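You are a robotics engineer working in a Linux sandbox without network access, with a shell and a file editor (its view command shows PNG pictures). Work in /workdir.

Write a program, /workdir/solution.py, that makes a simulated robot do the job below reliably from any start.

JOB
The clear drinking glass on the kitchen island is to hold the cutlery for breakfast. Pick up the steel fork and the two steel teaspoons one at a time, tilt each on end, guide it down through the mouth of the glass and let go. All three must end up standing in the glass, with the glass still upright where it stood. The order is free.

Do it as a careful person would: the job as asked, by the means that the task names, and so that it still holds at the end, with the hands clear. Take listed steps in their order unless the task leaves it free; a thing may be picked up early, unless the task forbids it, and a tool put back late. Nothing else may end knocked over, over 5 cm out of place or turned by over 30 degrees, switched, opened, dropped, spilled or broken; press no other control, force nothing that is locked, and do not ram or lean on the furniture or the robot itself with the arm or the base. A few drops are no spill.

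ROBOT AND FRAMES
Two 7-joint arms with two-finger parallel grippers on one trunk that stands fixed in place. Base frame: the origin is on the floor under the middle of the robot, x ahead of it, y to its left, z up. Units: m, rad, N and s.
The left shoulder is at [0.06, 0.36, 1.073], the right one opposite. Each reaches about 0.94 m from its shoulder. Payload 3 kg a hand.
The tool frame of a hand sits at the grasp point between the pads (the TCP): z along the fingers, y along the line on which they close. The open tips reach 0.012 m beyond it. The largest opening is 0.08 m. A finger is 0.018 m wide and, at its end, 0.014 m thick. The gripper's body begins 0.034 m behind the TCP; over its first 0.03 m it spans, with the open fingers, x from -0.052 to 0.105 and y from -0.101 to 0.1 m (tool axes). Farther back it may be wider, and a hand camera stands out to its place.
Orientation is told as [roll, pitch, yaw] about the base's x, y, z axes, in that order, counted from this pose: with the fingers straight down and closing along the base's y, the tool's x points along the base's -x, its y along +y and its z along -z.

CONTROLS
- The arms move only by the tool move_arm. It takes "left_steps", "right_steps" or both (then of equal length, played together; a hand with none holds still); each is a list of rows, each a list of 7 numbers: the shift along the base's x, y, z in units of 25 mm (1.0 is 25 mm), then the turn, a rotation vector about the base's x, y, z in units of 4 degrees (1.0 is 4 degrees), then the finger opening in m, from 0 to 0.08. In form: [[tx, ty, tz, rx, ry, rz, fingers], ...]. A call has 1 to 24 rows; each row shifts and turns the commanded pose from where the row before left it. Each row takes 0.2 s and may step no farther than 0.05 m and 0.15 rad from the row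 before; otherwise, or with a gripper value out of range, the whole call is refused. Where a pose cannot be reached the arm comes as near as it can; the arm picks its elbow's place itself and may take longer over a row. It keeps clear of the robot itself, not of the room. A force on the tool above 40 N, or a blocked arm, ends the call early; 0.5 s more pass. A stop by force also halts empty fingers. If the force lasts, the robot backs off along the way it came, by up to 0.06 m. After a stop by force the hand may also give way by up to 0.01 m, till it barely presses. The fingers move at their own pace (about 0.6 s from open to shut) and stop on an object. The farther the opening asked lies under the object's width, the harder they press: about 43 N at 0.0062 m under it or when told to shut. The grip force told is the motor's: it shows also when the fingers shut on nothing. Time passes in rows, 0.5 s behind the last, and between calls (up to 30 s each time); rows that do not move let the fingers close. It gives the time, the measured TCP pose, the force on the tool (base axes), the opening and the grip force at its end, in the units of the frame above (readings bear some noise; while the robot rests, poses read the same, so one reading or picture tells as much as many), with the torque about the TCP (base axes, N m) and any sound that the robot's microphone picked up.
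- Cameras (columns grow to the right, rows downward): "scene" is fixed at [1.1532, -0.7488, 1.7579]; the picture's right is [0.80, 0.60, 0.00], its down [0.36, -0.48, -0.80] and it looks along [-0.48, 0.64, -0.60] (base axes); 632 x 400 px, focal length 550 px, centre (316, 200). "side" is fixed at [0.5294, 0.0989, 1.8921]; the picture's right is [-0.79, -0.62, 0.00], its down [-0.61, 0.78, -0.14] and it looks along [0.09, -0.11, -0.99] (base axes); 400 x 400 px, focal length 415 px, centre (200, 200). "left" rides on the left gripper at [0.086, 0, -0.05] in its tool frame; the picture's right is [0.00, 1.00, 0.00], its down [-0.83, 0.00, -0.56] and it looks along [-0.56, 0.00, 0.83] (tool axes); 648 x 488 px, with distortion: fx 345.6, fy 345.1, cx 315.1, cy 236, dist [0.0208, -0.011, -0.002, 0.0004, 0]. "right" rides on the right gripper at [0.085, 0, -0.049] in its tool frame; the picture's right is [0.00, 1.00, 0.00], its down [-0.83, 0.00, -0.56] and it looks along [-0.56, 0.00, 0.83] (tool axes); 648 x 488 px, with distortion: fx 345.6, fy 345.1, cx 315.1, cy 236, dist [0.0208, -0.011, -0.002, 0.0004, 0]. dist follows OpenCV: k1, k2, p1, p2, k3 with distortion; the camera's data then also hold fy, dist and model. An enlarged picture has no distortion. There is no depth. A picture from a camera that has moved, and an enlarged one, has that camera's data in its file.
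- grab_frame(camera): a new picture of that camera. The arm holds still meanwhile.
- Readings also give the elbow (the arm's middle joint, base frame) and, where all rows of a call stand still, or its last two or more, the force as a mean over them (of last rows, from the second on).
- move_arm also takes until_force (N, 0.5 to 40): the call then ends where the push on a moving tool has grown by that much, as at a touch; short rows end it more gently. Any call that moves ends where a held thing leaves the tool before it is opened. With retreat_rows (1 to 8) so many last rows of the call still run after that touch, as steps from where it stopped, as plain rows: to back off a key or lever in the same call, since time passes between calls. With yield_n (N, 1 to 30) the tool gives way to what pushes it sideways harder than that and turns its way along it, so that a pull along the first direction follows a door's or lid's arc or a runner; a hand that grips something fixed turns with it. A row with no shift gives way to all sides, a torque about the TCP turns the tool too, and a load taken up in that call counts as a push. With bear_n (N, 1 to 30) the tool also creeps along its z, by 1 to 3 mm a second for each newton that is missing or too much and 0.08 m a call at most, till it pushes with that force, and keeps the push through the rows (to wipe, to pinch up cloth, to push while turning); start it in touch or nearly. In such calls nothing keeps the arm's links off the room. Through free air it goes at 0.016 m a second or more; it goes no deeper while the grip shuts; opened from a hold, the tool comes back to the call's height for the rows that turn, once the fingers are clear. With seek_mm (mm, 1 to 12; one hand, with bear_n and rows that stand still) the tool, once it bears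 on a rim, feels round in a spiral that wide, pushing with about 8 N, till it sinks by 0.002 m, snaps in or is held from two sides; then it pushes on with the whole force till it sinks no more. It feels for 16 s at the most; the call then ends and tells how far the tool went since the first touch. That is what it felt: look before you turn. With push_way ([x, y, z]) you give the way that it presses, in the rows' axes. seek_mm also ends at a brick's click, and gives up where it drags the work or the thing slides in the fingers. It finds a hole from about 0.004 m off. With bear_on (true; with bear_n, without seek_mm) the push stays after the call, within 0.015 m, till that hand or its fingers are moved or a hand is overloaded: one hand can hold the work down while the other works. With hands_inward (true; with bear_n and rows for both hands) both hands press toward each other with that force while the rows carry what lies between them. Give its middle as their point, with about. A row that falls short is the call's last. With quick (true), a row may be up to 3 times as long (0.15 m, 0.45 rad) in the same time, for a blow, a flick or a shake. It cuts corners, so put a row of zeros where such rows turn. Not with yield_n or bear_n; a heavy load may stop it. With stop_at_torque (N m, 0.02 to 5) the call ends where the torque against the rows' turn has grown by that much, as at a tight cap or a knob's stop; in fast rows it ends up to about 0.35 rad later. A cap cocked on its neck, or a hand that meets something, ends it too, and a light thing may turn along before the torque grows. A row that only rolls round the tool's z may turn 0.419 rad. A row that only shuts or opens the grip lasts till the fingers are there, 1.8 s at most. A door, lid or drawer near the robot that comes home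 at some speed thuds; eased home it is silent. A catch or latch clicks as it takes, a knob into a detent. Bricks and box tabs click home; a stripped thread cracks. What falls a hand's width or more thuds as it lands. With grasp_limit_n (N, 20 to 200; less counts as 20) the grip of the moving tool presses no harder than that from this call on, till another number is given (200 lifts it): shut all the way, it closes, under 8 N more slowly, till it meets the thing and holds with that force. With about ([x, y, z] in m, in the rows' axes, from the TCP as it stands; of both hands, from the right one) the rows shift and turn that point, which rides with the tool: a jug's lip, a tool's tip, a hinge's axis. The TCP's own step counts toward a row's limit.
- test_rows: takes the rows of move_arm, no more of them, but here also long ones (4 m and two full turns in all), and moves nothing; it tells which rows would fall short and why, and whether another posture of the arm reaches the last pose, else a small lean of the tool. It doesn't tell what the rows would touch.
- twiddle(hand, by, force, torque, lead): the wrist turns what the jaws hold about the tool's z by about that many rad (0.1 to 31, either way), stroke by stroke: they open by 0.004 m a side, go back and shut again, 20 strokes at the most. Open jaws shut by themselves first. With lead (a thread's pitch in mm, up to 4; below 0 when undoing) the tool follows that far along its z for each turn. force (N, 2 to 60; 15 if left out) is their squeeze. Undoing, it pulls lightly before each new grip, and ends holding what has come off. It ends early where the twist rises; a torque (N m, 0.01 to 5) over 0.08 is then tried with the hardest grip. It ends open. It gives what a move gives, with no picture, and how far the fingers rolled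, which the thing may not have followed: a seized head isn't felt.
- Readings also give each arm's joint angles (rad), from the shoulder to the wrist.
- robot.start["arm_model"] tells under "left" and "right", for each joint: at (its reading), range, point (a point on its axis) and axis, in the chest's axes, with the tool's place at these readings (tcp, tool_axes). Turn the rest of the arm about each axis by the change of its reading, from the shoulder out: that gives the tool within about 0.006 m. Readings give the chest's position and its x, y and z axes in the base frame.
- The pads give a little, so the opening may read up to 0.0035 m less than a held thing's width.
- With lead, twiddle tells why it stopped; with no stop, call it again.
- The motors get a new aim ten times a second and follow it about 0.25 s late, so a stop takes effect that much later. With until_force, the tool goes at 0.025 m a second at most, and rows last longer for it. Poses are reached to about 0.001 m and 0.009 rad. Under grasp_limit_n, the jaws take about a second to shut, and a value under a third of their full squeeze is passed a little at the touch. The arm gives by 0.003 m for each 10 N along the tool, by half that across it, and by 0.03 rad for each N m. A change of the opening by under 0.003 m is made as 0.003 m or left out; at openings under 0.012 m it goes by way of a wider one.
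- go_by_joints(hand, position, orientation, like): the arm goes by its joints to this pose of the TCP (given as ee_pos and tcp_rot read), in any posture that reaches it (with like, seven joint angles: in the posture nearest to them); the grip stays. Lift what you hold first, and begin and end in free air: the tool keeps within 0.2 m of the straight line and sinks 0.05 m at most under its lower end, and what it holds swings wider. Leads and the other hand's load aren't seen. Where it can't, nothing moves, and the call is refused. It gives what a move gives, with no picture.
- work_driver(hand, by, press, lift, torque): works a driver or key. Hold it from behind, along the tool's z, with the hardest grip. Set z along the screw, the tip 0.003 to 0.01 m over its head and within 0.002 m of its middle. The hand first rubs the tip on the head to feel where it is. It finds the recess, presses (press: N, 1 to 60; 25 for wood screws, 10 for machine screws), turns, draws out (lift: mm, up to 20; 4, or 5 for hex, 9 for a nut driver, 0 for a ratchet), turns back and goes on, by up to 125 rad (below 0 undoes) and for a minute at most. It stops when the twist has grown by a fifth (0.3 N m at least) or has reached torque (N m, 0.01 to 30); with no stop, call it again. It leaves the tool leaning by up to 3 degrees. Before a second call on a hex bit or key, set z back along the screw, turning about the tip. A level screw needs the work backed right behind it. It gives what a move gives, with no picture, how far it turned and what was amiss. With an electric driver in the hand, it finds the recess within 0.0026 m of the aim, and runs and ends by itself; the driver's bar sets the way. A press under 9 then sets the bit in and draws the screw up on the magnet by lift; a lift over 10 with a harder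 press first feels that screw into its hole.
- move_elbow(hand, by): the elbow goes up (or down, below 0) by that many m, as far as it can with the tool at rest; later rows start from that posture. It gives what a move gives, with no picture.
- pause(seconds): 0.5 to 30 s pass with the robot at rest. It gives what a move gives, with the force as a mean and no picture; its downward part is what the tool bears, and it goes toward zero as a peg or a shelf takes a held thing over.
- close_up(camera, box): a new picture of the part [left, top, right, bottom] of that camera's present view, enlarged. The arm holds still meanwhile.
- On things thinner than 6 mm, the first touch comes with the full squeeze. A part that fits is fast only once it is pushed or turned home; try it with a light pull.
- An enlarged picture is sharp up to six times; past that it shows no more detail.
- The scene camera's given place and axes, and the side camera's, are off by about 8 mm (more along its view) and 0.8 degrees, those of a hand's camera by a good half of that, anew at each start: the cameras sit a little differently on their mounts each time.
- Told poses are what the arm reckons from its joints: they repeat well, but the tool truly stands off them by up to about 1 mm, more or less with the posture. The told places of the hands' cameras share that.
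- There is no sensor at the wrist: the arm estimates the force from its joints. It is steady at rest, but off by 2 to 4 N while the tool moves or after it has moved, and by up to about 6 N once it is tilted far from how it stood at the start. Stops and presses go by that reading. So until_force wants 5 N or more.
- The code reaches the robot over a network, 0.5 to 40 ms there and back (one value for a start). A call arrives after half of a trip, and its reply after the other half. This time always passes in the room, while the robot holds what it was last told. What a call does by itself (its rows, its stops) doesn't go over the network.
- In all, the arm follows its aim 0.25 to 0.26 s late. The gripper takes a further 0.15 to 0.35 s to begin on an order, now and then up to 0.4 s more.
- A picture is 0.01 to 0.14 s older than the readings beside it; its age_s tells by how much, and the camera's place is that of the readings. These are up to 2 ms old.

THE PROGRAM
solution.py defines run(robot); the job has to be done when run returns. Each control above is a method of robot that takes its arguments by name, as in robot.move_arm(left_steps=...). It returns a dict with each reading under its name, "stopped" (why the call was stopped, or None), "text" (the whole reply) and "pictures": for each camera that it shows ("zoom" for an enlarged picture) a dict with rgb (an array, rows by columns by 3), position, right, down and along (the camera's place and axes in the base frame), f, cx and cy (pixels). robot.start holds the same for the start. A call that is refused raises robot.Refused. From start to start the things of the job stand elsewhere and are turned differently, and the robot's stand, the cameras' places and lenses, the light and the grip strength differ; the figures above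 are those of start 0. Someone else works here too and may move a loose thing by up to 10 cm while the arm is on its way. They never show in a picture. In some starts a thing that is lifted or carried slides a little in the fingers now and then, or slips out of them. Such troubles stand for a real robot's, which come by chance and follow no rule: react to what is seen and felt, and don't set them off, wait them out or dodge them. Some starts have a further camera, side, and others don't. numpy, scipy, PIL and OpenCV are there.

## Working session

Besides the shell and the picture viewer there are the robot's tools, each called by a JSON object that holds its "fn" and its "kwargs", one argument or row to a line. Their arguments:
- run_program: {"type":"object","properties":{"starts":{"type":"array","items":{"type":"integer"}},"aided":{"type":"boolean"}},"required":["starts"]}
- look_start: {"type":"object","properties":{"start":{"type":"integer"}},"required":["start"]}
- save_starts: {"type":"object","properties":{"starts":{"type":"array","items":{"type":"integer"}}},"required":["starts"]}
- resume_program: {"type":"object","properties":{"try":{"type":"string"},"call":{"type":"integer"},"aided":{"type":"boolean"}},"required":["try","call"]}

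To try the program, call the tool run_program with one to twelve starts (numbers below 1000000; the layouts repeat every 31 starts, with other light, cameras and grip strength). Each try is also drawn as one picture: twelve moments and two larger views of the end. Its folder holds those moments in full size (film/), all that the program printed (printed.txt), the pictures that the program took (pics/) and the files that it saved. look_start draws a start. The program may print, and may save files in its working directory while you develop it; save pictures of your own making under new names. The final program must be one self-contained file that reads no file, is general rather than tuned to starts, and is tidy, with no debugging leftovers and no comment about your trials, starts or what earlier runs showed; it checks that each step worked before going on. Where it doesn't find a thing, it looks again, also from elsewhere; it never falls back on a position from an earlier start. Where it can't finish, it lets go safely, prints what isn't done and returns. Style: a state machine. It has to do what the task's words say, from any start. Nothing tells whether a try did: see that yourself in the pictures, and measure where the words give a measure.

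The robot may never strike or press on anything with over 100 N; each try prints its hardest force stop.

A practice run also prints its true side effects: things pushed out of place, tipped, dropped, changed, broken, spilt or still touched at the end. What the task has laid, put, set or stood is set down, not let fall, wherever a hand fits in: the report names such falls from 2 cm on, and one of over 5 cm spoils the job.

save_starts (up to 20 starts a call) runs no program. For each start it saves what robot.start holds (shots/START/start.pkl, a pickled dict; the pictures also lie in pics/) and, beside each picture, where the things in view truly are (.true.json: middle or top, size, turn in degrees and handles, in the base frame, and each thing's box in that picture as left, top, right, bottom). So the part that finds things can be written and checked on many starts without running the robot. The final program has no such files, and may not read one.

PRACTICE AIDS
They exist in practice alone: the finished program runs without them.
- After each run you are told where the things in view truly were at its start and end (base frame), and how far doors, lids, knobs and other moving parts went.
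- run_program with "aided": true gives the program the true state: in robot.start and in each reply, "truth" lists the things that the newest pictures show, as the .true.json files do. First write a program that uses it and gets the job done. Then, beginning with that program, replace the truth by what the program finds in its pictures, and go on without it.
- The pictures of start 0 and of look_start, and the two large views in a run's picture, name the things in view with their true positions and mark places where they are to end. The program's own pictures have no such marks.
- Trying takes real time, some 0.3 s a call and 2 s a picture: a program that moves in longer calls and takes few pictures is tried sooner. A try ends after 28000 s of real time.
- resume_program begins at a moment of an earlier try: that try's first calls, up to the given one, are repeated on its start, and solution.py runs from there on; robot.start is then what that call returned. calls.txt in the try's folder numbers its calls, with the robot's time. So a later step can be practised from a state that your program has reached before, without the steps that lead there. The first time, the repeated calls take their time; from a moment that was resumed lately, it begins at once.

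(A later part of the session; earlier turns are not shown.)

View /workdir/v/m1.png

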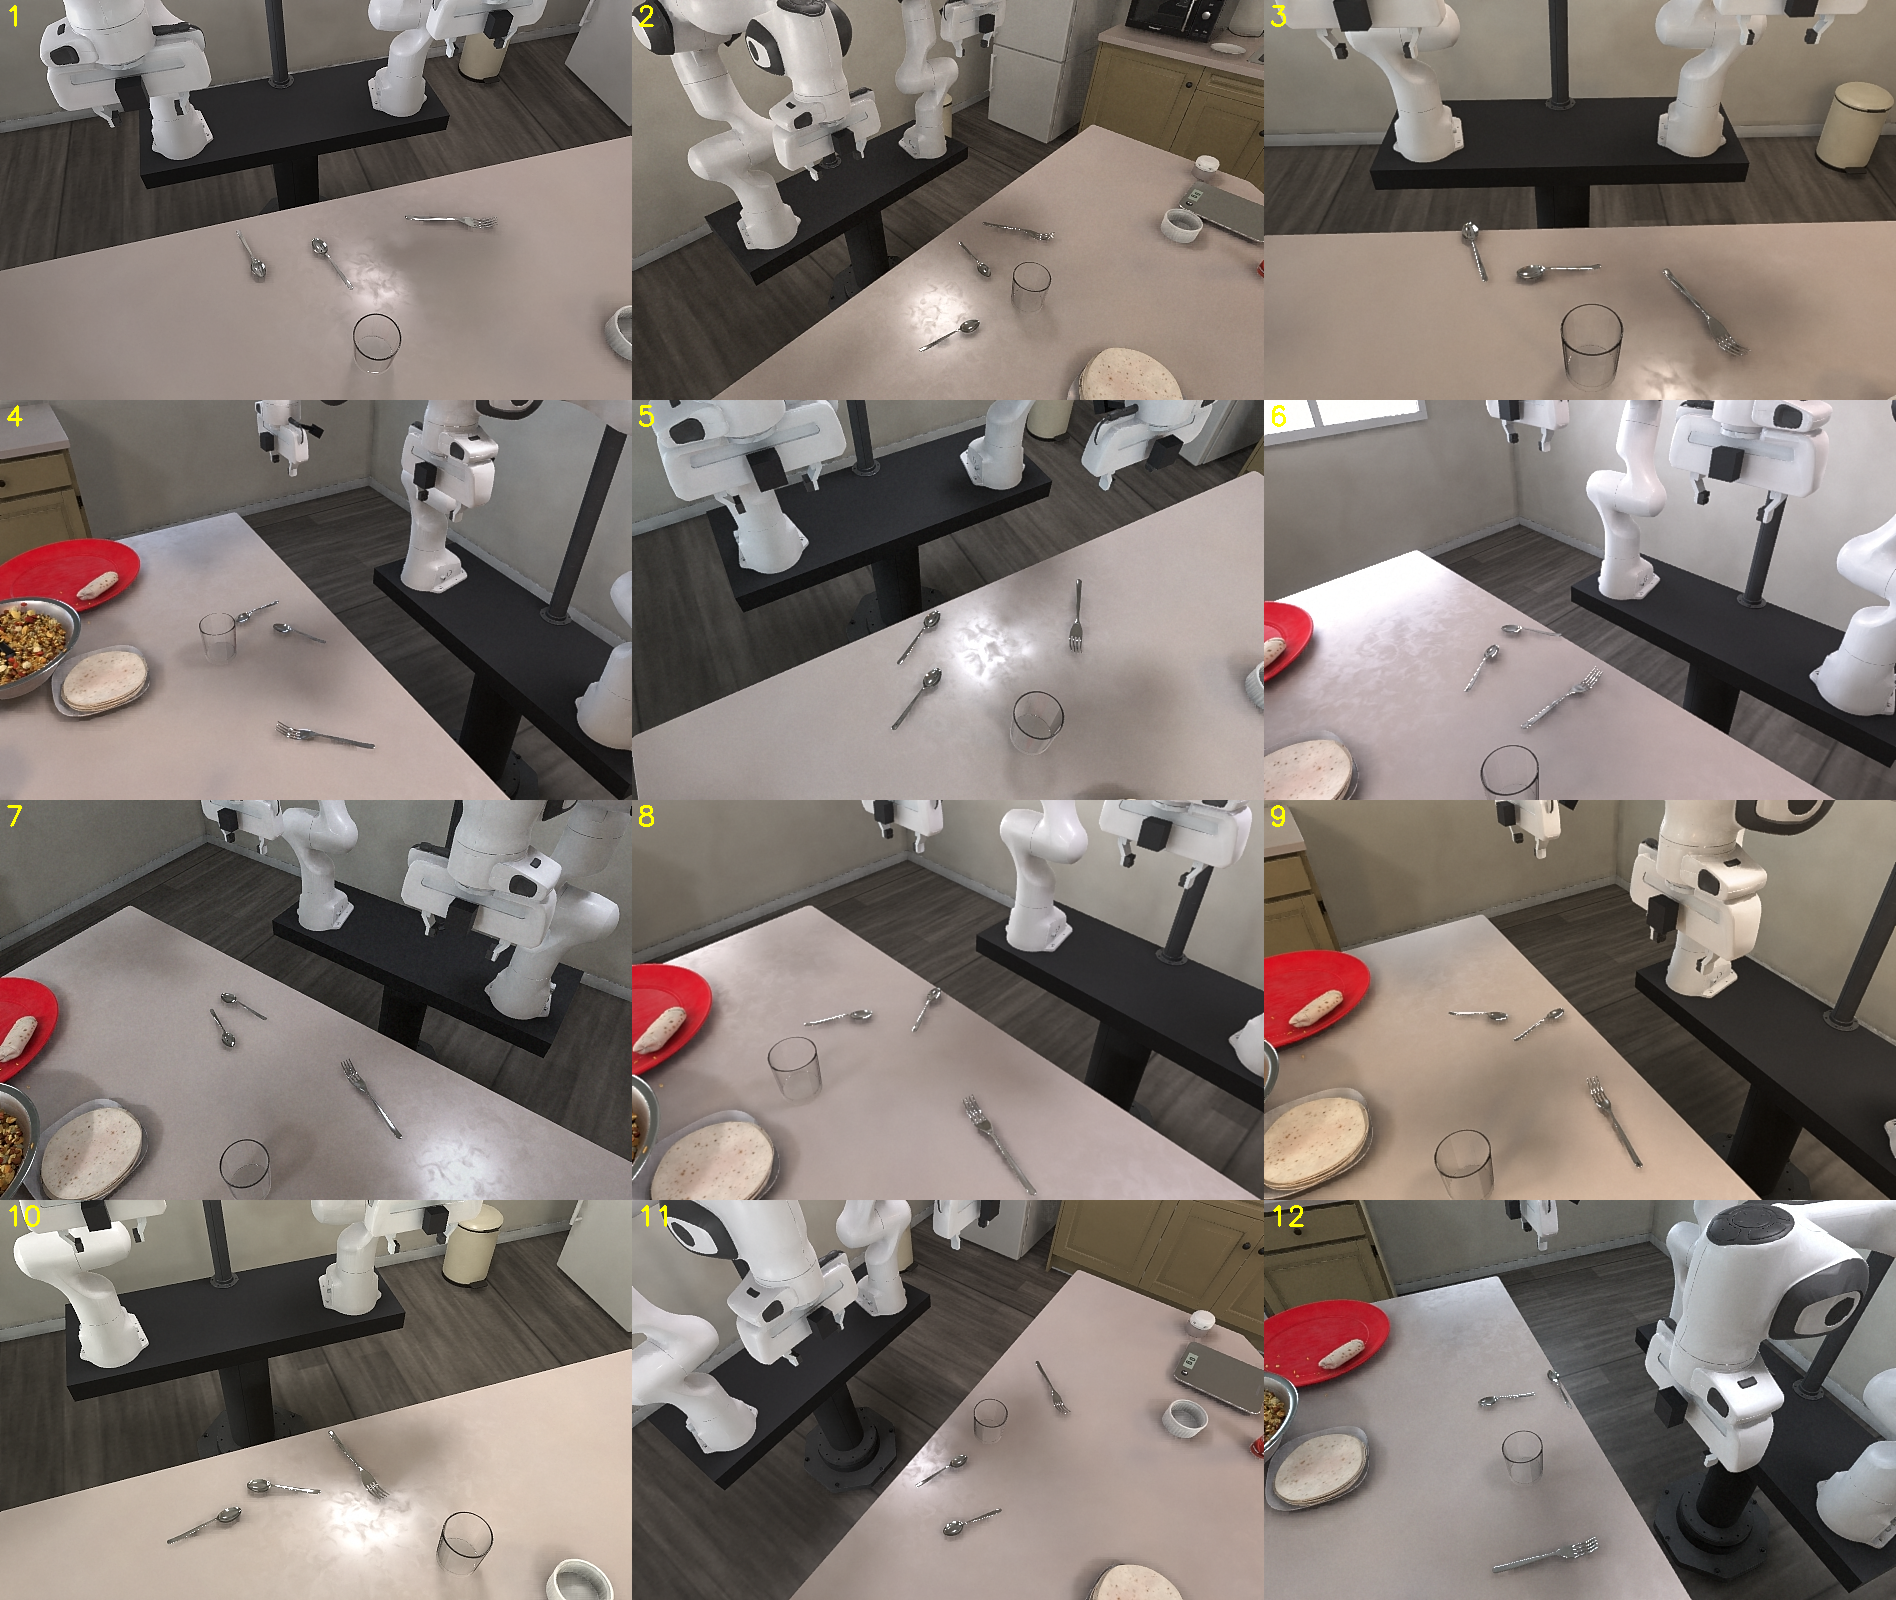

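View /workdir/v/m2.png

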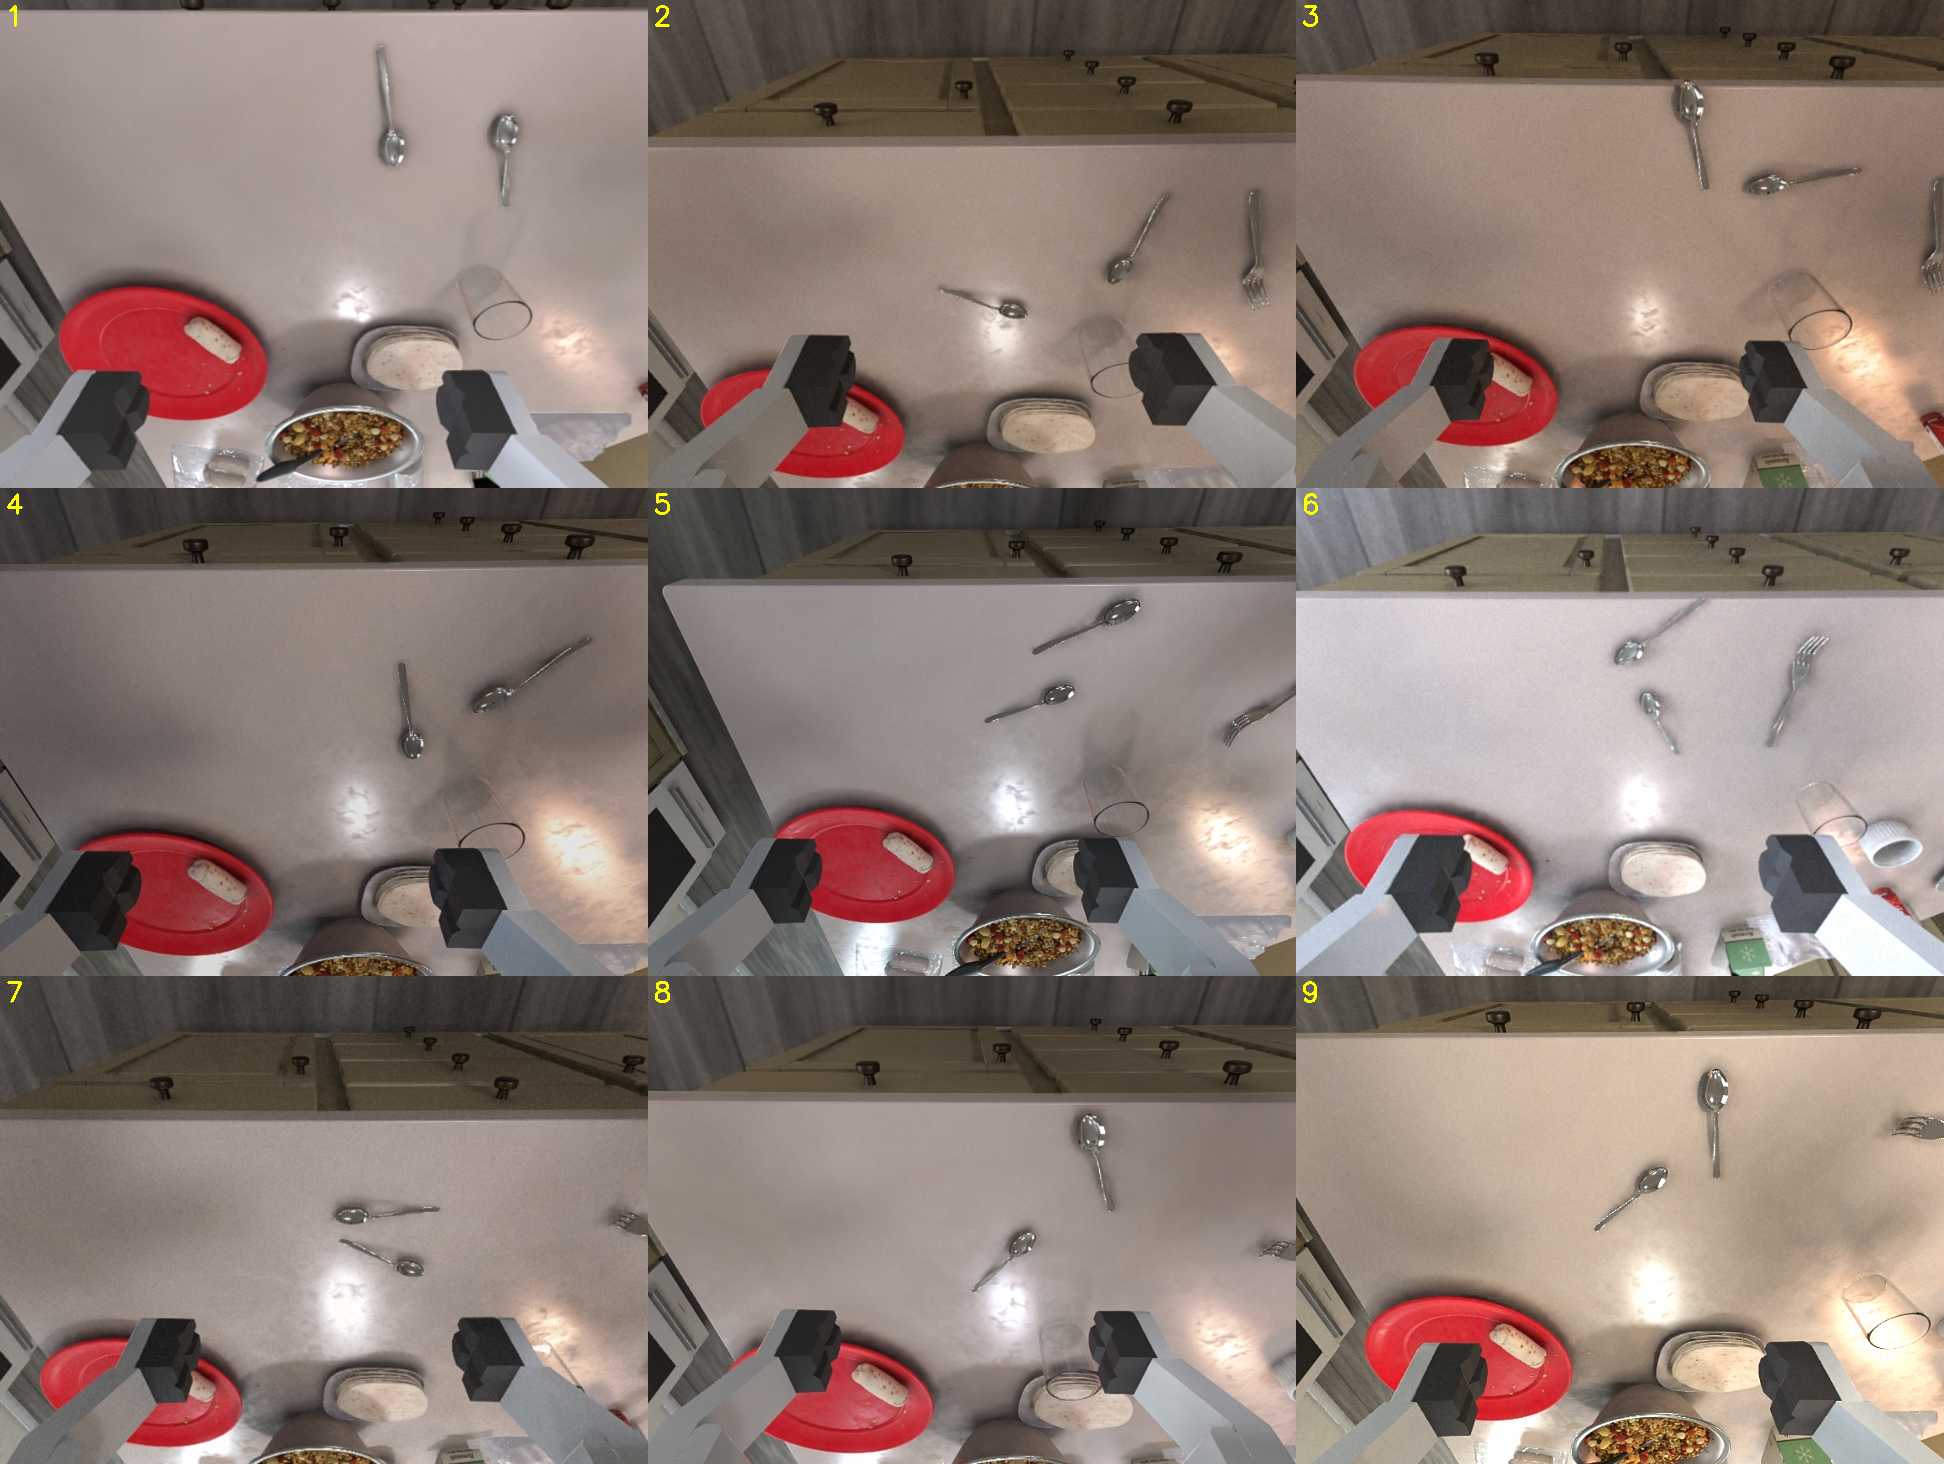

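```bash
cd /workdir; mkdir -p dev; cat > dev/base.py <<'E'
import numpy as np, cv2, pickle, time
from scipy.spatial.transform import Rotation as Rot
R0=np.diag([-1.,1,-1])
def rot(ax,deg): return Rot.from_euler(ax,deg,degrees=True).as_matrix()
class B:
    def __init__(s,robot):
        s.r=robot; s.last=robot.start; s.grip={'left':0.08,'right':0.08}; s.n=0
    def pose(s,h):
        return np.array(s.last[h+'_ee_pos']), Rot.from_euler('xyz',s.last[h+'_tcp_rot']).as_matrix()@R0
    def goto(s,h,p,R,grip=None,step=0.03,turn=0.12,**kw):
        if grip is not None: s.grip[h]=grip
        p0,Ra=s.pose(h); d=np.array(p)-p0; w=Rot.from_matrix(R@Ra.T).as_rotvec()
        n=max(1,int(np.ceil(max(np.linalg.norm(d)/step,np.linalg.norm(w)/turn))))
        rows=[[*(d/n/0.025),*(np.degrees(w)/n/4),s.grip[h]]]*n
        rows=[[float(x) for x in r] for r in rows]
        for i in range(0,n,24):
            s.last=s.r.move_arm(**{h+'_steps':rows[i:i+24]},**kw)
            if s.last['stopped']: print('STOP',s.last['stopped']); break
        p1,R1=s.pose(h)
        print(h,'goto',np.round(p,4),'err',np.round(p1-p,4),round(np.linalg.norm(Rot.from_matrix(R@R1.T).as_rotvec()),4),'F',s.last[h+'_force'],'gap',s.last[h+'_finger_gap'],'q',s.last[h+'_joint angles'],'t',s.last['clock'])
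        return s.last
    def fingers(s,h,g,**kw):
        s.grip[h]=g
        s.last=s.r.move_arm(**{h+'_steps':[[0,0,0,0,0,0,g]]},**kw)
        print('fingers',s.last[h+'_finger_gap'],s.last[h+'_grip_force'],s.last[h+'_force'],s.last['stopped'],s.last['clock'])
    def save(s,name,pic):
        pickle.dump({k:pic[k] for k in pic},open(name+'.pkl','wb'))
    def shot(s,cam,name):
        o=s.r.grab_frame(camera=cam); p=o['pictures'][cam]; s.save(name,p); return p
    def zoom(s,cam,pic,pt,half,name):
        d=np.array(pt)-pic['position']; z=d@pic['along']
        u=pic['cx']+pic['f']*(d@pic['right'])/z; v=pic['cy']+pic['f']*(d@pic['down'])/z
        H,W=pic['rgb'].shape[:2]; a=half*pic['f']/z; b=a*H/W
        box=[int(max(0,u-a)),int(max(0,v-b)),int(min(W,u+a)),int(min(H,v+b))]
        o=s.r.close_up(camera=cam,box=box); p=o['pictures']['zoom']; s.save(name,p); print('zoom',box,p['rgb'].shape,p['f'],p['cx'],p['cy']); return p
def campose(cam,look,up):
    "tool pose with the camera at cam, looking at look; picture's down ~ up"
    a=np.array(look)-np.array(cam); a/=np.linalg.norm(a)
    d=np.array(up,float); d-=a*(d@a); d/=np.linalg.norm(d); r=np.cross(d,a)
    C=np.column_stack([r,d,a]); T=np.array([[0,1,0],[-0.8273,0,-0.5617],[-0.5617,0,0.8273]]).T
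    R=C@T.T; R=Rot.from_matrix(R).as_matrix()
    return np.array(cam)-R@np.array([0.086,0,-0.05]),R
E
cat > dev/e1.py <<'E'
def run(robot):
    b=B(robot)
    print(type(robot.start),list(robot.start.keys()))
    print(robot.start['truth'])
    p,R=campose([0.60,-0.174,1.12],[0.619,-0.174,0.917],[1,0,0])
    t=time.time(); o=b.goto('right',p,R); print(time.time()-t)
    print(o['text']); print(type(o),list(o.keys()),type(o['pictures']),list(o['pictures'].keys()))
    pic=b.shot('right','top_spoon'); b.zoom('right',pic,[0.619,-0.174,0.917],0.085,'top_spoon_z')
    p,R=campose([0.44,-0.2,0.93],[0.619,-0.174,0.917],[0,0,1])
    print(robot.test_rows(right_steps=[[0,0,-4,0,0,0,0.08],[20,0,0,0,0,0,0.08]]))
    b.goto('right',p+[0,0,0.1],R); b.goto('right',p,R)
    pic=b.shot('right','side_spoon'); b.zoom('right',pic,[0.619,-0.174,0.917],0.085,'side_spoon_z')
    b.zoom('right',pic,[0.77,0.041,0.956],0.08,'side_glass_z')
    b.goto('right',p+[0,-0.1,0.25],R)
    p,R=campose([0.74,0.208,1.15],[0.767,0.208,0.921],[1,0,0])
    b.goto('left',p,R)
    pic=b.shot('left','top_fork'); b.zoom('left',pic,[0.767,0.208,0.921],0.11,'top_fork_z')
    p,R=campose([0.72,0.05,1.2],[0.77,0.041,0.95],[1,0,0])
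    b.goto('left',p,R)
    pic=b.shot('left','top_glass'); b.zoom('left',pic,[0.77,0.041,0.98],0.08,'top_glass_z')
    p,R=campose([0.5,0.1,0.97],[0.77,0.041,0.95],[0,0,1])
    b.goto('left',p+[0,0,0.15],R);b.goto('left',p,R)
    pic=b.shot('left','side_glass2'); b.zoom('left',pic,[0.77,0.041,0.956],0.08,'side_glass2_z');b.zoom('left',pic,[0.767,0.208,0.921],0.11,'side_fork_z')
E
cat dev/base.py dev/e1.py > solution.py
```

```text
(no output)
```

{"fn": "run_program", "kwargs": {
  "starts": [0],
  "aided": true
}}

```text
start 0: the program ran to its end; ended at 18 s after 21 calls; force stops 0; side effects: none; picture: runs/003_start0/film.png
truly, at the start (base frame, m): fork middle [0.767, 0.208, 0.921], turned -32.0 degrees; tumbler middle [0.77, 0.041, 0.956], turned 151.0 degrees; teaspoon middle [0.793, -0.056, 0.917], turned -166.0 degrees; teaspoon middle [0.619, -0.174, 0.917], turned 99.0 degrees
truly, at the end (base frame, m): fork middle [0.767, 0.208, 0.921], turned -32.0 degrees; tumbler middle [0.77, 0.041, 0.956], turned 151.0 degrees; teaspoon middle [0.793, -0.056, 0.917], turned -166.0 degrees; teaspoon middle [0.619, -0.174, 0.917], turned 99.0 degrees; island middle top drawer middle [0.778, 0.026, 0.752], slid to 0.0 (shut 0.0, open 0.36)
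truly, parts that move: island middle top drawer slides from 0 (shut) to 360 (open) mm: 0 at the start, 0 to 0 on the way, 0 at the end; island right drawer slides from 0 (shut) to 360 (open) mm: 0 at the start, 0 to 0 on the way, 0 at the end
 [0.767, 0.208, 0.921], 'size': [0.195, 0.025, 0.022], 'yaw': -32.0, 'tilt': 0, 'foot_top_z': [0.91, 0.932], 'handles': [[0.744, 0.222, 0.917]]}, {'name': 'tumbler', 'centre': [0.77, 0.041, 0.956], 'size': [0.08, 0.078, 0.092], 'yaw': 151.0, 'tilt': 0, 'foot_top_z': [0.91, 1.002]}, {'name': 'teaspoon', 'centre': [0.793, -0.056, 0.917], 'size': [0.14, 0.029, 0.014], 'yaw': -166.0, 'tilt': 0, 'foot_top_z': [0.91, 0.924], 'handles': [[0.812, -0.051, 0.917]]}, {'name': 'teaspoon', 'centre': [0.619, -0.174, 0.917], 'size': [0.14, 0.029, 0.014], 'yaw': 99.0, 'tilt': 0, 'foot_top_z': [0.91, 0.924], 'handles': [[0.622, -0.193, 0.917]]}, {'name': 'island middle top drawer', 'centre': [0.778, 0.026, 0.752], 'handles': [[0.573, 0.026, 0.775]], 'moves': 'slides', 'axis': [-1.0, 0.0, 0.0], 'now': 0.0, 'shut_open': [0.0, 0.36]}, {'name': 'island right drawer', 'centre': [0.778, -0.47, 0.752], 'handles': [[0.573, -0.47, 0.775]], 'moves': 'slides', 'axis': [-1.0, 0.0, 0.0], 'now': 0.0, 'shut_open': [0.0, 0.36]}], 'pictures': {}}
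right goto [ 0.5316 -0.1867  1.0665] err [ 0.0005  0.0009 -0.0006] 0.0051 F [-1.8, 1.2, 3.2] gap 0.0799 q [-0.618, -0.426, 0.853, 2.745, -0.606, -0.278, 0.869] t 5.5
right goto [ 0.5316 -0.1867  0.9665] err [0.0001 0.0003 0.0076] 0.0036 F [-0.9, 2.9, 2.1] gap 0.0799 q [-1.33, -0.344, 1.737, 2.8, -0.016, -0.572, 0.44] t 6.9
zoom [151, 99, 477, 345] (488, 648, 3) 686.1 326.2 270.8
zoom [421, 221, 576, 338] (488, 648, 3) 1440.3 -435.2 62.2
right goto [ 0.5316 -0.2867  1.2165] err [ 0.     -0.     -0.0006] 0.0043 F [-1.2, 0.8, 0.6] gap 0.0799 q [0.323, -0.635, -0.204, 2.658, -0.398, 0.222, 0.3] t 9.3
left goto [0.7933 0.208  1.066 ] err [-0.0688  0.0044  0.037 ] 0.1021 F [0.1, 0.8, -0.5] gap 0.0799 q [0.154, 0.937, 0.122, 0.501, -0.012, 2.073, 0.239] t 12.2
zoom [172, 189, 447, 396] (488, 648, 3) 814.0 337.2 110.5
left goto [0.7798 0.0471 1.1206] err [-0.0553  0.1644 -0.0171] 0.0434 F [0.0, 0.2, 0.9] gap 0.0799 q [0.155, 0.948, 0.122, 0.482, -0.012, 2.08, 0.241] t 13.1
zoom [0, 237, 173, 426] (488, 648, 3) 893.0 872.3 -2.9
left goto [0.5904 0.0802 1.1565] err [-0.0009  0.0001 -0.0001] 0.0065 F [1.9, 2.0, 0.4] gap 0.0799 q [0.021, -0.168, 0.382, 2.323, -0.909, 0.134, 1.072] t 16.1
left goto [0.5904 0.0802 1.0065] err [ 0.0007  0.0013 -0.0006] 0.0033 F [0.5, 0.8, 0.5] gap 0.0799 q [-0.264, 0.147, 0.686, 2.231, -2.021, 0.241, 2.082] t 17.8
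zoom [214, 170, 413, 320] (488, 648, 3) 1122.7 329.2 214.1
zoom [388, 73, 648, 311] (488, 648, 3) 711.0 -46.7 333.1
```

```bash
cd /workdir; ls runs/003_start0 runs/003_start0/pics; head -c 5000 runs/003_start0/printed.txt; echo; cat runs/003_start0/calls.txt | cut -c1-200; cat > dev/pk.py <<'E'
import pickle,sys,cv2,numpy as np
d=sys.argv[1]; out=sys.argv[2]; n=int(sys.argv[3])
ims=[]
for f in sys.argv[4:]:
    p=pickle.load(open(f'{d}/{f}.pkl','rb')); im=p['rgb'][:,:,::-1].copy()
    im=cv2.resize(im,(648,488)) if im.shape[:2]!=(488,648) else im
    cv2.putText(im,f,(5,20),0,0.6,(0,255,255),1); ims.append(im)
while len(ims)%n: ims.append(np.zeros_like(ims[0]))
cv2.imwrite(out,np.vstack([np.hstack(ims[i:i+n]) for i in range(0,len(ims),n)]))
E
python3 dev/pk.py runs/003_start0 v/a.png 2 top_spoon_z side_spoon_z top_fork_z side_fork_z side_glass_z side_glass2_z
```

```text
runs/003_start0:
calls.txt
film
film.png
pics
printed.txt
side_fork_z.pkl
side_glass2.pkl
side_glass2_z.pkl
side_glass_z.pkl
side_spoon.pkl
side_spoon_z.pkl
solution.py
top_fork.pkl
top_fork_z.pkl
top_glass.pkl
top_glass_z.pkl
top_spoon.pkl
top_spoon_z.pkl

runs/003_start0/pics:
000_left.json
000_left.png
000_right.json
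000_right.png
000_scene.json
000_scene.png
000_side.json
000_side.png
002_right.json
002_right.png
003_zoom.json
003_zoom.png
008_right.json
008_right.png
009_zoom.json
009_zoom.png
010_zoom.json
010_zoom.png
014_left.json
014_left.png
015_zoom.json
015_zoom.png
017_left.json
017_left.png
018_zoom.json
018_zoom.png
022_left.json
022_left.png
023_zoom.json
023_zoom.png
024_zoom.json
024_zoom.png
<class 'dict'> ['stopped', 'text', 'clock', 'left_ee_pos', 'left_tcp_rot', 'left_force', 'left_moment', 'left_finger_gap', 'left_grip_force', 'left_joint angles', 'left_elbow', 'right_ee_pos', 'right_tcp_rot', 'right_force', 'right_moment', 'right_finger_gap', 'right_grip_force', 'right_joint angles', 'right_elbow', 'chest position', 'chest axes', 'truth', 'pictures', 'arm_model']
[{'name': 'fork', 'centre': [0.767, 0.208, 0.921], 'size': [0.195, 0.025, 0.022], 'yaw': -32.0, 'tilt': 0, 'foot_top_z': [0.91, 0.932], 'handles': [[0.744, 0.222, 0.917]]}, {'name': 'tumbler', 'centre': [0.77, 0.041, 0.956], 'size': [0.08, 0.078, 0.092], 'yaw': 151.0, 'tilt': 0, 'foot_top_z': [0.91, 1.002]}, {'name': 'teaspoon', 'centre': [0.793, -0.056, 0.917], 'size': [0.14, 0.029, 0.014], 'yaw': -166.0, 'tilt': 0, 'foot_top_z': [0.91, 0.924], 'handles': [[0.812, -0.051, 0.917]]}, {'name': 'teaspoon', 'centre': [0.619, -0.174, 0.917], 'size': [0.14, 0.029, 0.014], 'yaw': 99.0, 'tilt': 0, 'foot_top_z': [0.91, 0.924], 'handles': [[0.622, -0.193, 0.917]]}]
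right goto [ 0.6512 -0.174   1.0347] err [-0.0004 -0.0005  0.0005] 0.0034 F [0.8, -2.3, -1.1] gap 0.0799 q [0.14, 0.599, 0.169, 1.269, 0.052, 1.758, 0.3] t 2.5
4.250446557998657
clock: 2.5
left_ee_pos: [0.4768, 0.23, 1.2425]
left_tcp_rot: [0.0, -0.002, 0.0]
left_force: [-0.3, 0.6, -0.5]
left_moment: [0.11, -0.03, -0.06]
left_finger_gap: 0.0799
left_grip_force: 0.1
left_joint angles: [0.119, -0.384, 0.148, 2.028, 0.054, 1.494, 0.251]
left_elbow: [0.016, 0.3529, 1.3971]
right_ee_pos: [0.6508, -0.1745, 1.0352]
right_tcp_rot: [0.003, 0.501, 0.002]
right_force: [0.8, -2.3, -1.1]
right_moment: [0.17, 0.18, -0.29]
right_finger_gap: 0.0799
right_grip_force: 0.0
right_joint angles: [0.14, 0.599, 0.169, 1.269, 0.052, 1.758, 0.3]
right_elbow: [0.3011, -0.3121, 1.2881]
right joints allow a turn about the tool's z of: [1.92, -4.189]
chest position: [-0.0003, 0.0001, 1.0731]
chest axes: [[1.0, 0.0001, 0.0003], [-0.0001, 1.0, 0.0], [-0.0003, 0.0, 1.0]]
<class 'dict'> ['stopped', 'text', 'clock', 'left_ee_pos', 'left_tcp_rot', 'left_force', 'left_moment', 'left_finger_gap', 'left_grip_force', 'left_joint angles', 'left_elbow', 'right_ee_pos', 'right_tcp_rot', 'right_force', 'right_moment', 'right_finger_gap', 'right_grip_force', 'right_joint angles', 'right_elbow', "right joints allow a turn about the tool's z of", 'chest position', 'chest axes', 'truth', 'pictures'] <class 'dict'> []
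zoom [170, 126, 459, 344] (488, 648, 3) 773.4 325.4 245.5
{'stopped': None, 'text': 'right hand would fall short: row 2 (row 2: the arm is stretched; short by 0.421 m and 0.0 rad; no clear posture reaches the last pose from here)', 'right hand would fall short': 'row 2 (row 2: the arm is stretched; short by 0.421 m and 0.0 rad; no clear posture reaches the last pose from here)', 'truth': [{'name': 'fork', 'centre': [0.767, 0.208, 0.921], 'size': [0.195, 0.025, 0.022], 'yaw': -32.0, 'tilt': 0, 'foot_top_z': [0.91, 0.932], 'handles': [[0.744, 0.222, 0.917]]}, {'name': 'tumbler', 'centre': [0.77, 0.041, 0.956], 'size': [0.08, 0.078, 0.092], 'yaw': 151.0, 'tilt': 0, 'foot_top_z': [0.91, 1.002]}, {'name': 'teaspoon', 'centre': [0.793, -0.056, 0.917], 'size': [0.14, 0.029, 0.014], 'yaw': -166.0, 'tilt': 0, 'foot_top_z': [0.91, 0.924], 'handles': [[0.812, -0.051, 0.917]]}, {'name': 'teaspoon', 'centre': [0.619, -0.174, 0.917], 'size': [0.14, 0.029, 0.014], 'yaw': 99.0, 'tilt': 0, 'foot_top_z': [0.91, 0.924], 'handles': [[0.622, -0.193, 0.917]]}, {'name': 'island middle top drawer', 'centre': [0.778, 0.026, 0.752], 'handles': [[0.573, 0.026, 0.775]], 'moves': 'slides', 'axis': [-1.0, 0.0, 0.0], 'now': 0.0, 'shut_open': [0.0, 0.36]}, {'name': 'island right drawer', 'centre': [0.778, -0.47, 0.752], 'handles': [[0.573, -0.47, 0.775]], 'moves': 'slides', 'axis': [-1.0, 0.0, 0.0], 'now': 0.0, 'shut_open': [0.0, 0.36]}], 'pictures': {}}
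right goto [ 0.5316 -0.1867  1.0665] err [ 0.0005  0.0009 -0.0006] 0.0051 F [-1.8, 1.2, 3.2] gap 0.0799 q [-0.618, -0.426, 0.853, 2.745, -0.606, -0.278, 0.869] t 5.5
right goto [ 0.5316 -0.1867  0.9665] err [0.0001 0.0003 0.0076] 0.0036 F [-0.9, 2.9, 2.1] gap 0.0799 q [-1.33, -0.344, 1.737, 2.8, -0.016, -0.572, 0.44] t 6.9
zoom [151, 99, 477, 345] (488, 648, 3) 686.1 326.2 270.8
zoom [421, 221, 576, 338] (488, 648, 3) 1440.3 -435.2 62.2
right goto [ 0.5316 -0.2867  1.2165] err [ 0.     -0.     -0.0006] 0.0043 F [-1.2, 0.8, 0.6] gap 0.0799 q [0.323, -0.635, -0.204, 2.658, -0.398, 0.222, 0.3] t 9.3
left goto [0.7933 0.208  1.066 ] err [-0.0688  0.0044  0.037 ] 0.1021 F [0.1, 0.8, -0.5] gap 0.0799 q [0.154, 0.937, 0.122, 0.501, -0.012, 2.073, 0.239] t 12.2
zoom [172, 189, 447, 396] (488, 648, 3) 814.0 337.2 110.5
left goto [0.7798 0.0471 1.1206] err [-0.0553  0.1644 -0.0171] 0.0434 F [0.0, 0.2, 0.9] gap 0.0799 q [0.155, 0.948, 0.122, 0.482, -0.012, 2.08, 0.241] t 13.1
zoom [0, 237, 173, 426] (488, 648, 3) 893.0 872.3 -2.9
left goto [0.5904 0.0802 1.1565] err [-0.0009  0.0001 -0.0001] 0.0065 F [1.9, 
1 2.5 s move_arm
2 2.5 s grab_frame
3 2.6 s close_up
4 2.6 s test_rows
5 5.5 s move_arm
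6 6.9 s move_arm
7 6.9 s grab_frame
8 6.9 s close_up
9 6.9 s close_up
10 9.3 s move_arm
11 12.2 s move_arm
12 12.2 s grab_frame
13 12.2 s close_up
14 13.1 s move_arm
15 13.1 s grab_frame
16 13.1 s close_up
17 16.1 s move_arm
18 17.8 s move_arm
19 17.8 s grab_frame
20 17.8 s close_up
21 17.8 s close_up
```

View /workdir/v/a.png

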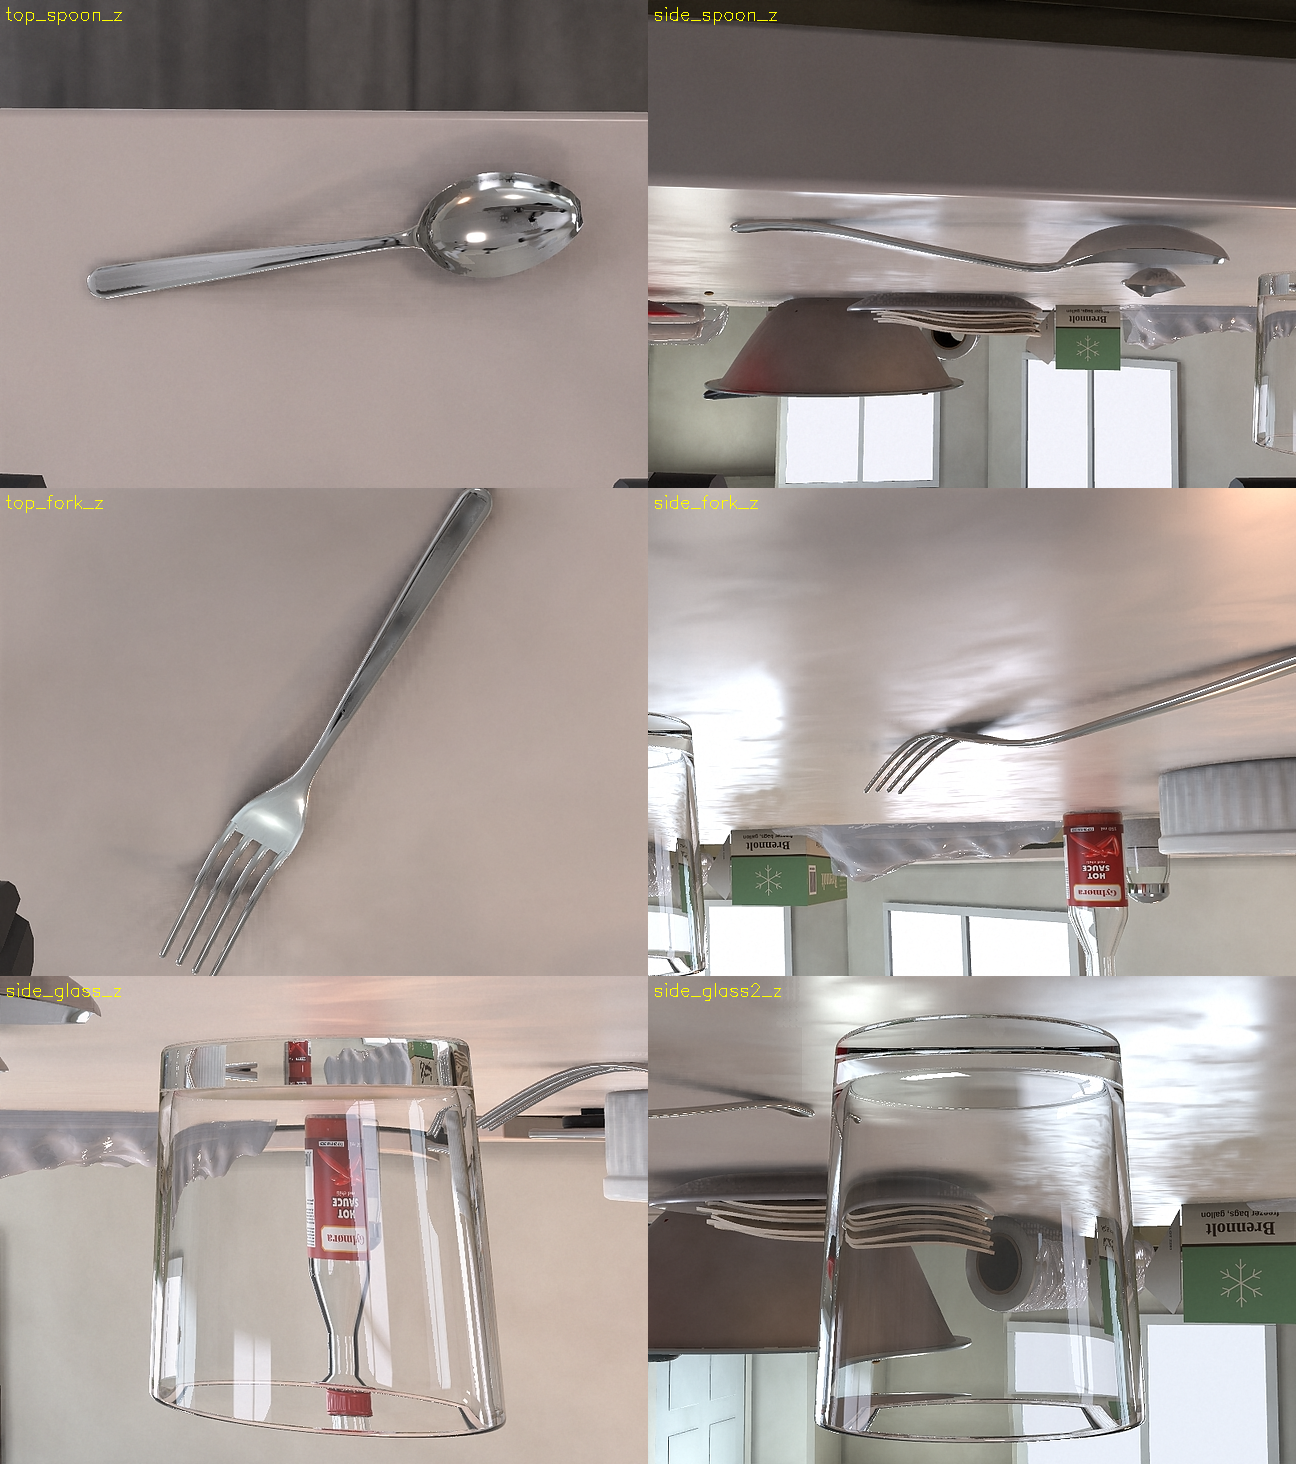

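```bash
cd /workdir; cat > dev/meas.py <<'E'
import pickle,cv2,numpy as np
def L(n): return pickle.load(open(f'runs/003_start0/{n}.pkl','rb'))
def proj(p,X):
    d=X-p['position']; z=d@p['along']
    return (p['cx']+p['f']*(d@p['right'])/z).astype('f4'),(p['cy']+p['f']*(d@p['down'])/z).astype('f4')
def rect(p,o,a,b,ra,rb,s=6000):
    A,Bb=np.meshgrid(np.arange(ra[0],ra[1],1/s),np.arange(rb[1],rb[0],-1/s))
    X=np.array(o)+A[...,None]*a+Bb[...,None]*b
    im=cv2.remap(p['rgb'][:,:,::-1].copy(),*proj(p,X),cv2.INTER_CUBIC)
    for x in np.arange(np.ceil(ra[0]*100),ra[1]*100):
        c=int((x/100-ra[0])*s); cv2.line(im,(c,0),(c,8),(0,255,255),1); cv2.putText(im,str(int(x*10)),(c-8,20),0,0.35,(0,255,255),1)
        for y in np.arange(np.ceil(rb[0]*100),rb[1]*100): cv2.circle(im,(c,int((rb[1]-y/100)*s)),1,(0,0,255),-1)
    for y in np.arange(np.ceil(rb[0]*100),rb[1]*100):
        c=int((rb[1]-y/100)*s); cv2.putText(im,str(int(y*10)),(2,c+4),0,0.35,(0,255,255),1)
    return im
def ax(y): y=np.radians(y); return np.array([np.cos(y),np.sin(y),0]),np.array([-np.sin(y),np.cos(y),0])
Z=np.array([0,0,1.])
a,b=ax(99); i1=rect(L('top_spoon_z'),[.619,-.174,.917],a,b,(-.11,.11),(-.025,.025)); i2=rect(L('side_spoon_z'),[.619,-.174,.91],a,Z,(-.11,.11),(-.01,.03))
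a,b=ax(-32); i3=rect(L('top_fork_z'),[.767,.208,.918],a,b,(-.11,.11),(-.025,.025)); i4=rect(L('side_fork_z'),[.767,.208,.91],a,Z,(-.11,.11),(-.015,.04))
g=[]
for n in ['side_glass_z','side_glass2_z']:
    p=L(n); d=np.array([.77,.041,.91])-p['position']; a,b=ax(np.degrees(np.arctan2(d[1],d[0])))
    g.append(rect(p,[.77,.041,.91],b,Z,(-.055,.055),(-.01,.105)))
g=np.hstack(g); w=min(i1.shape[1],g.shape[1])
cv2.imwrite('v/a.png',np.vstack([i[:,:w] for i in (i1,i2,i3,i4,g)]))
E
python3 dev/meas.py
```

```text
(no output)
```

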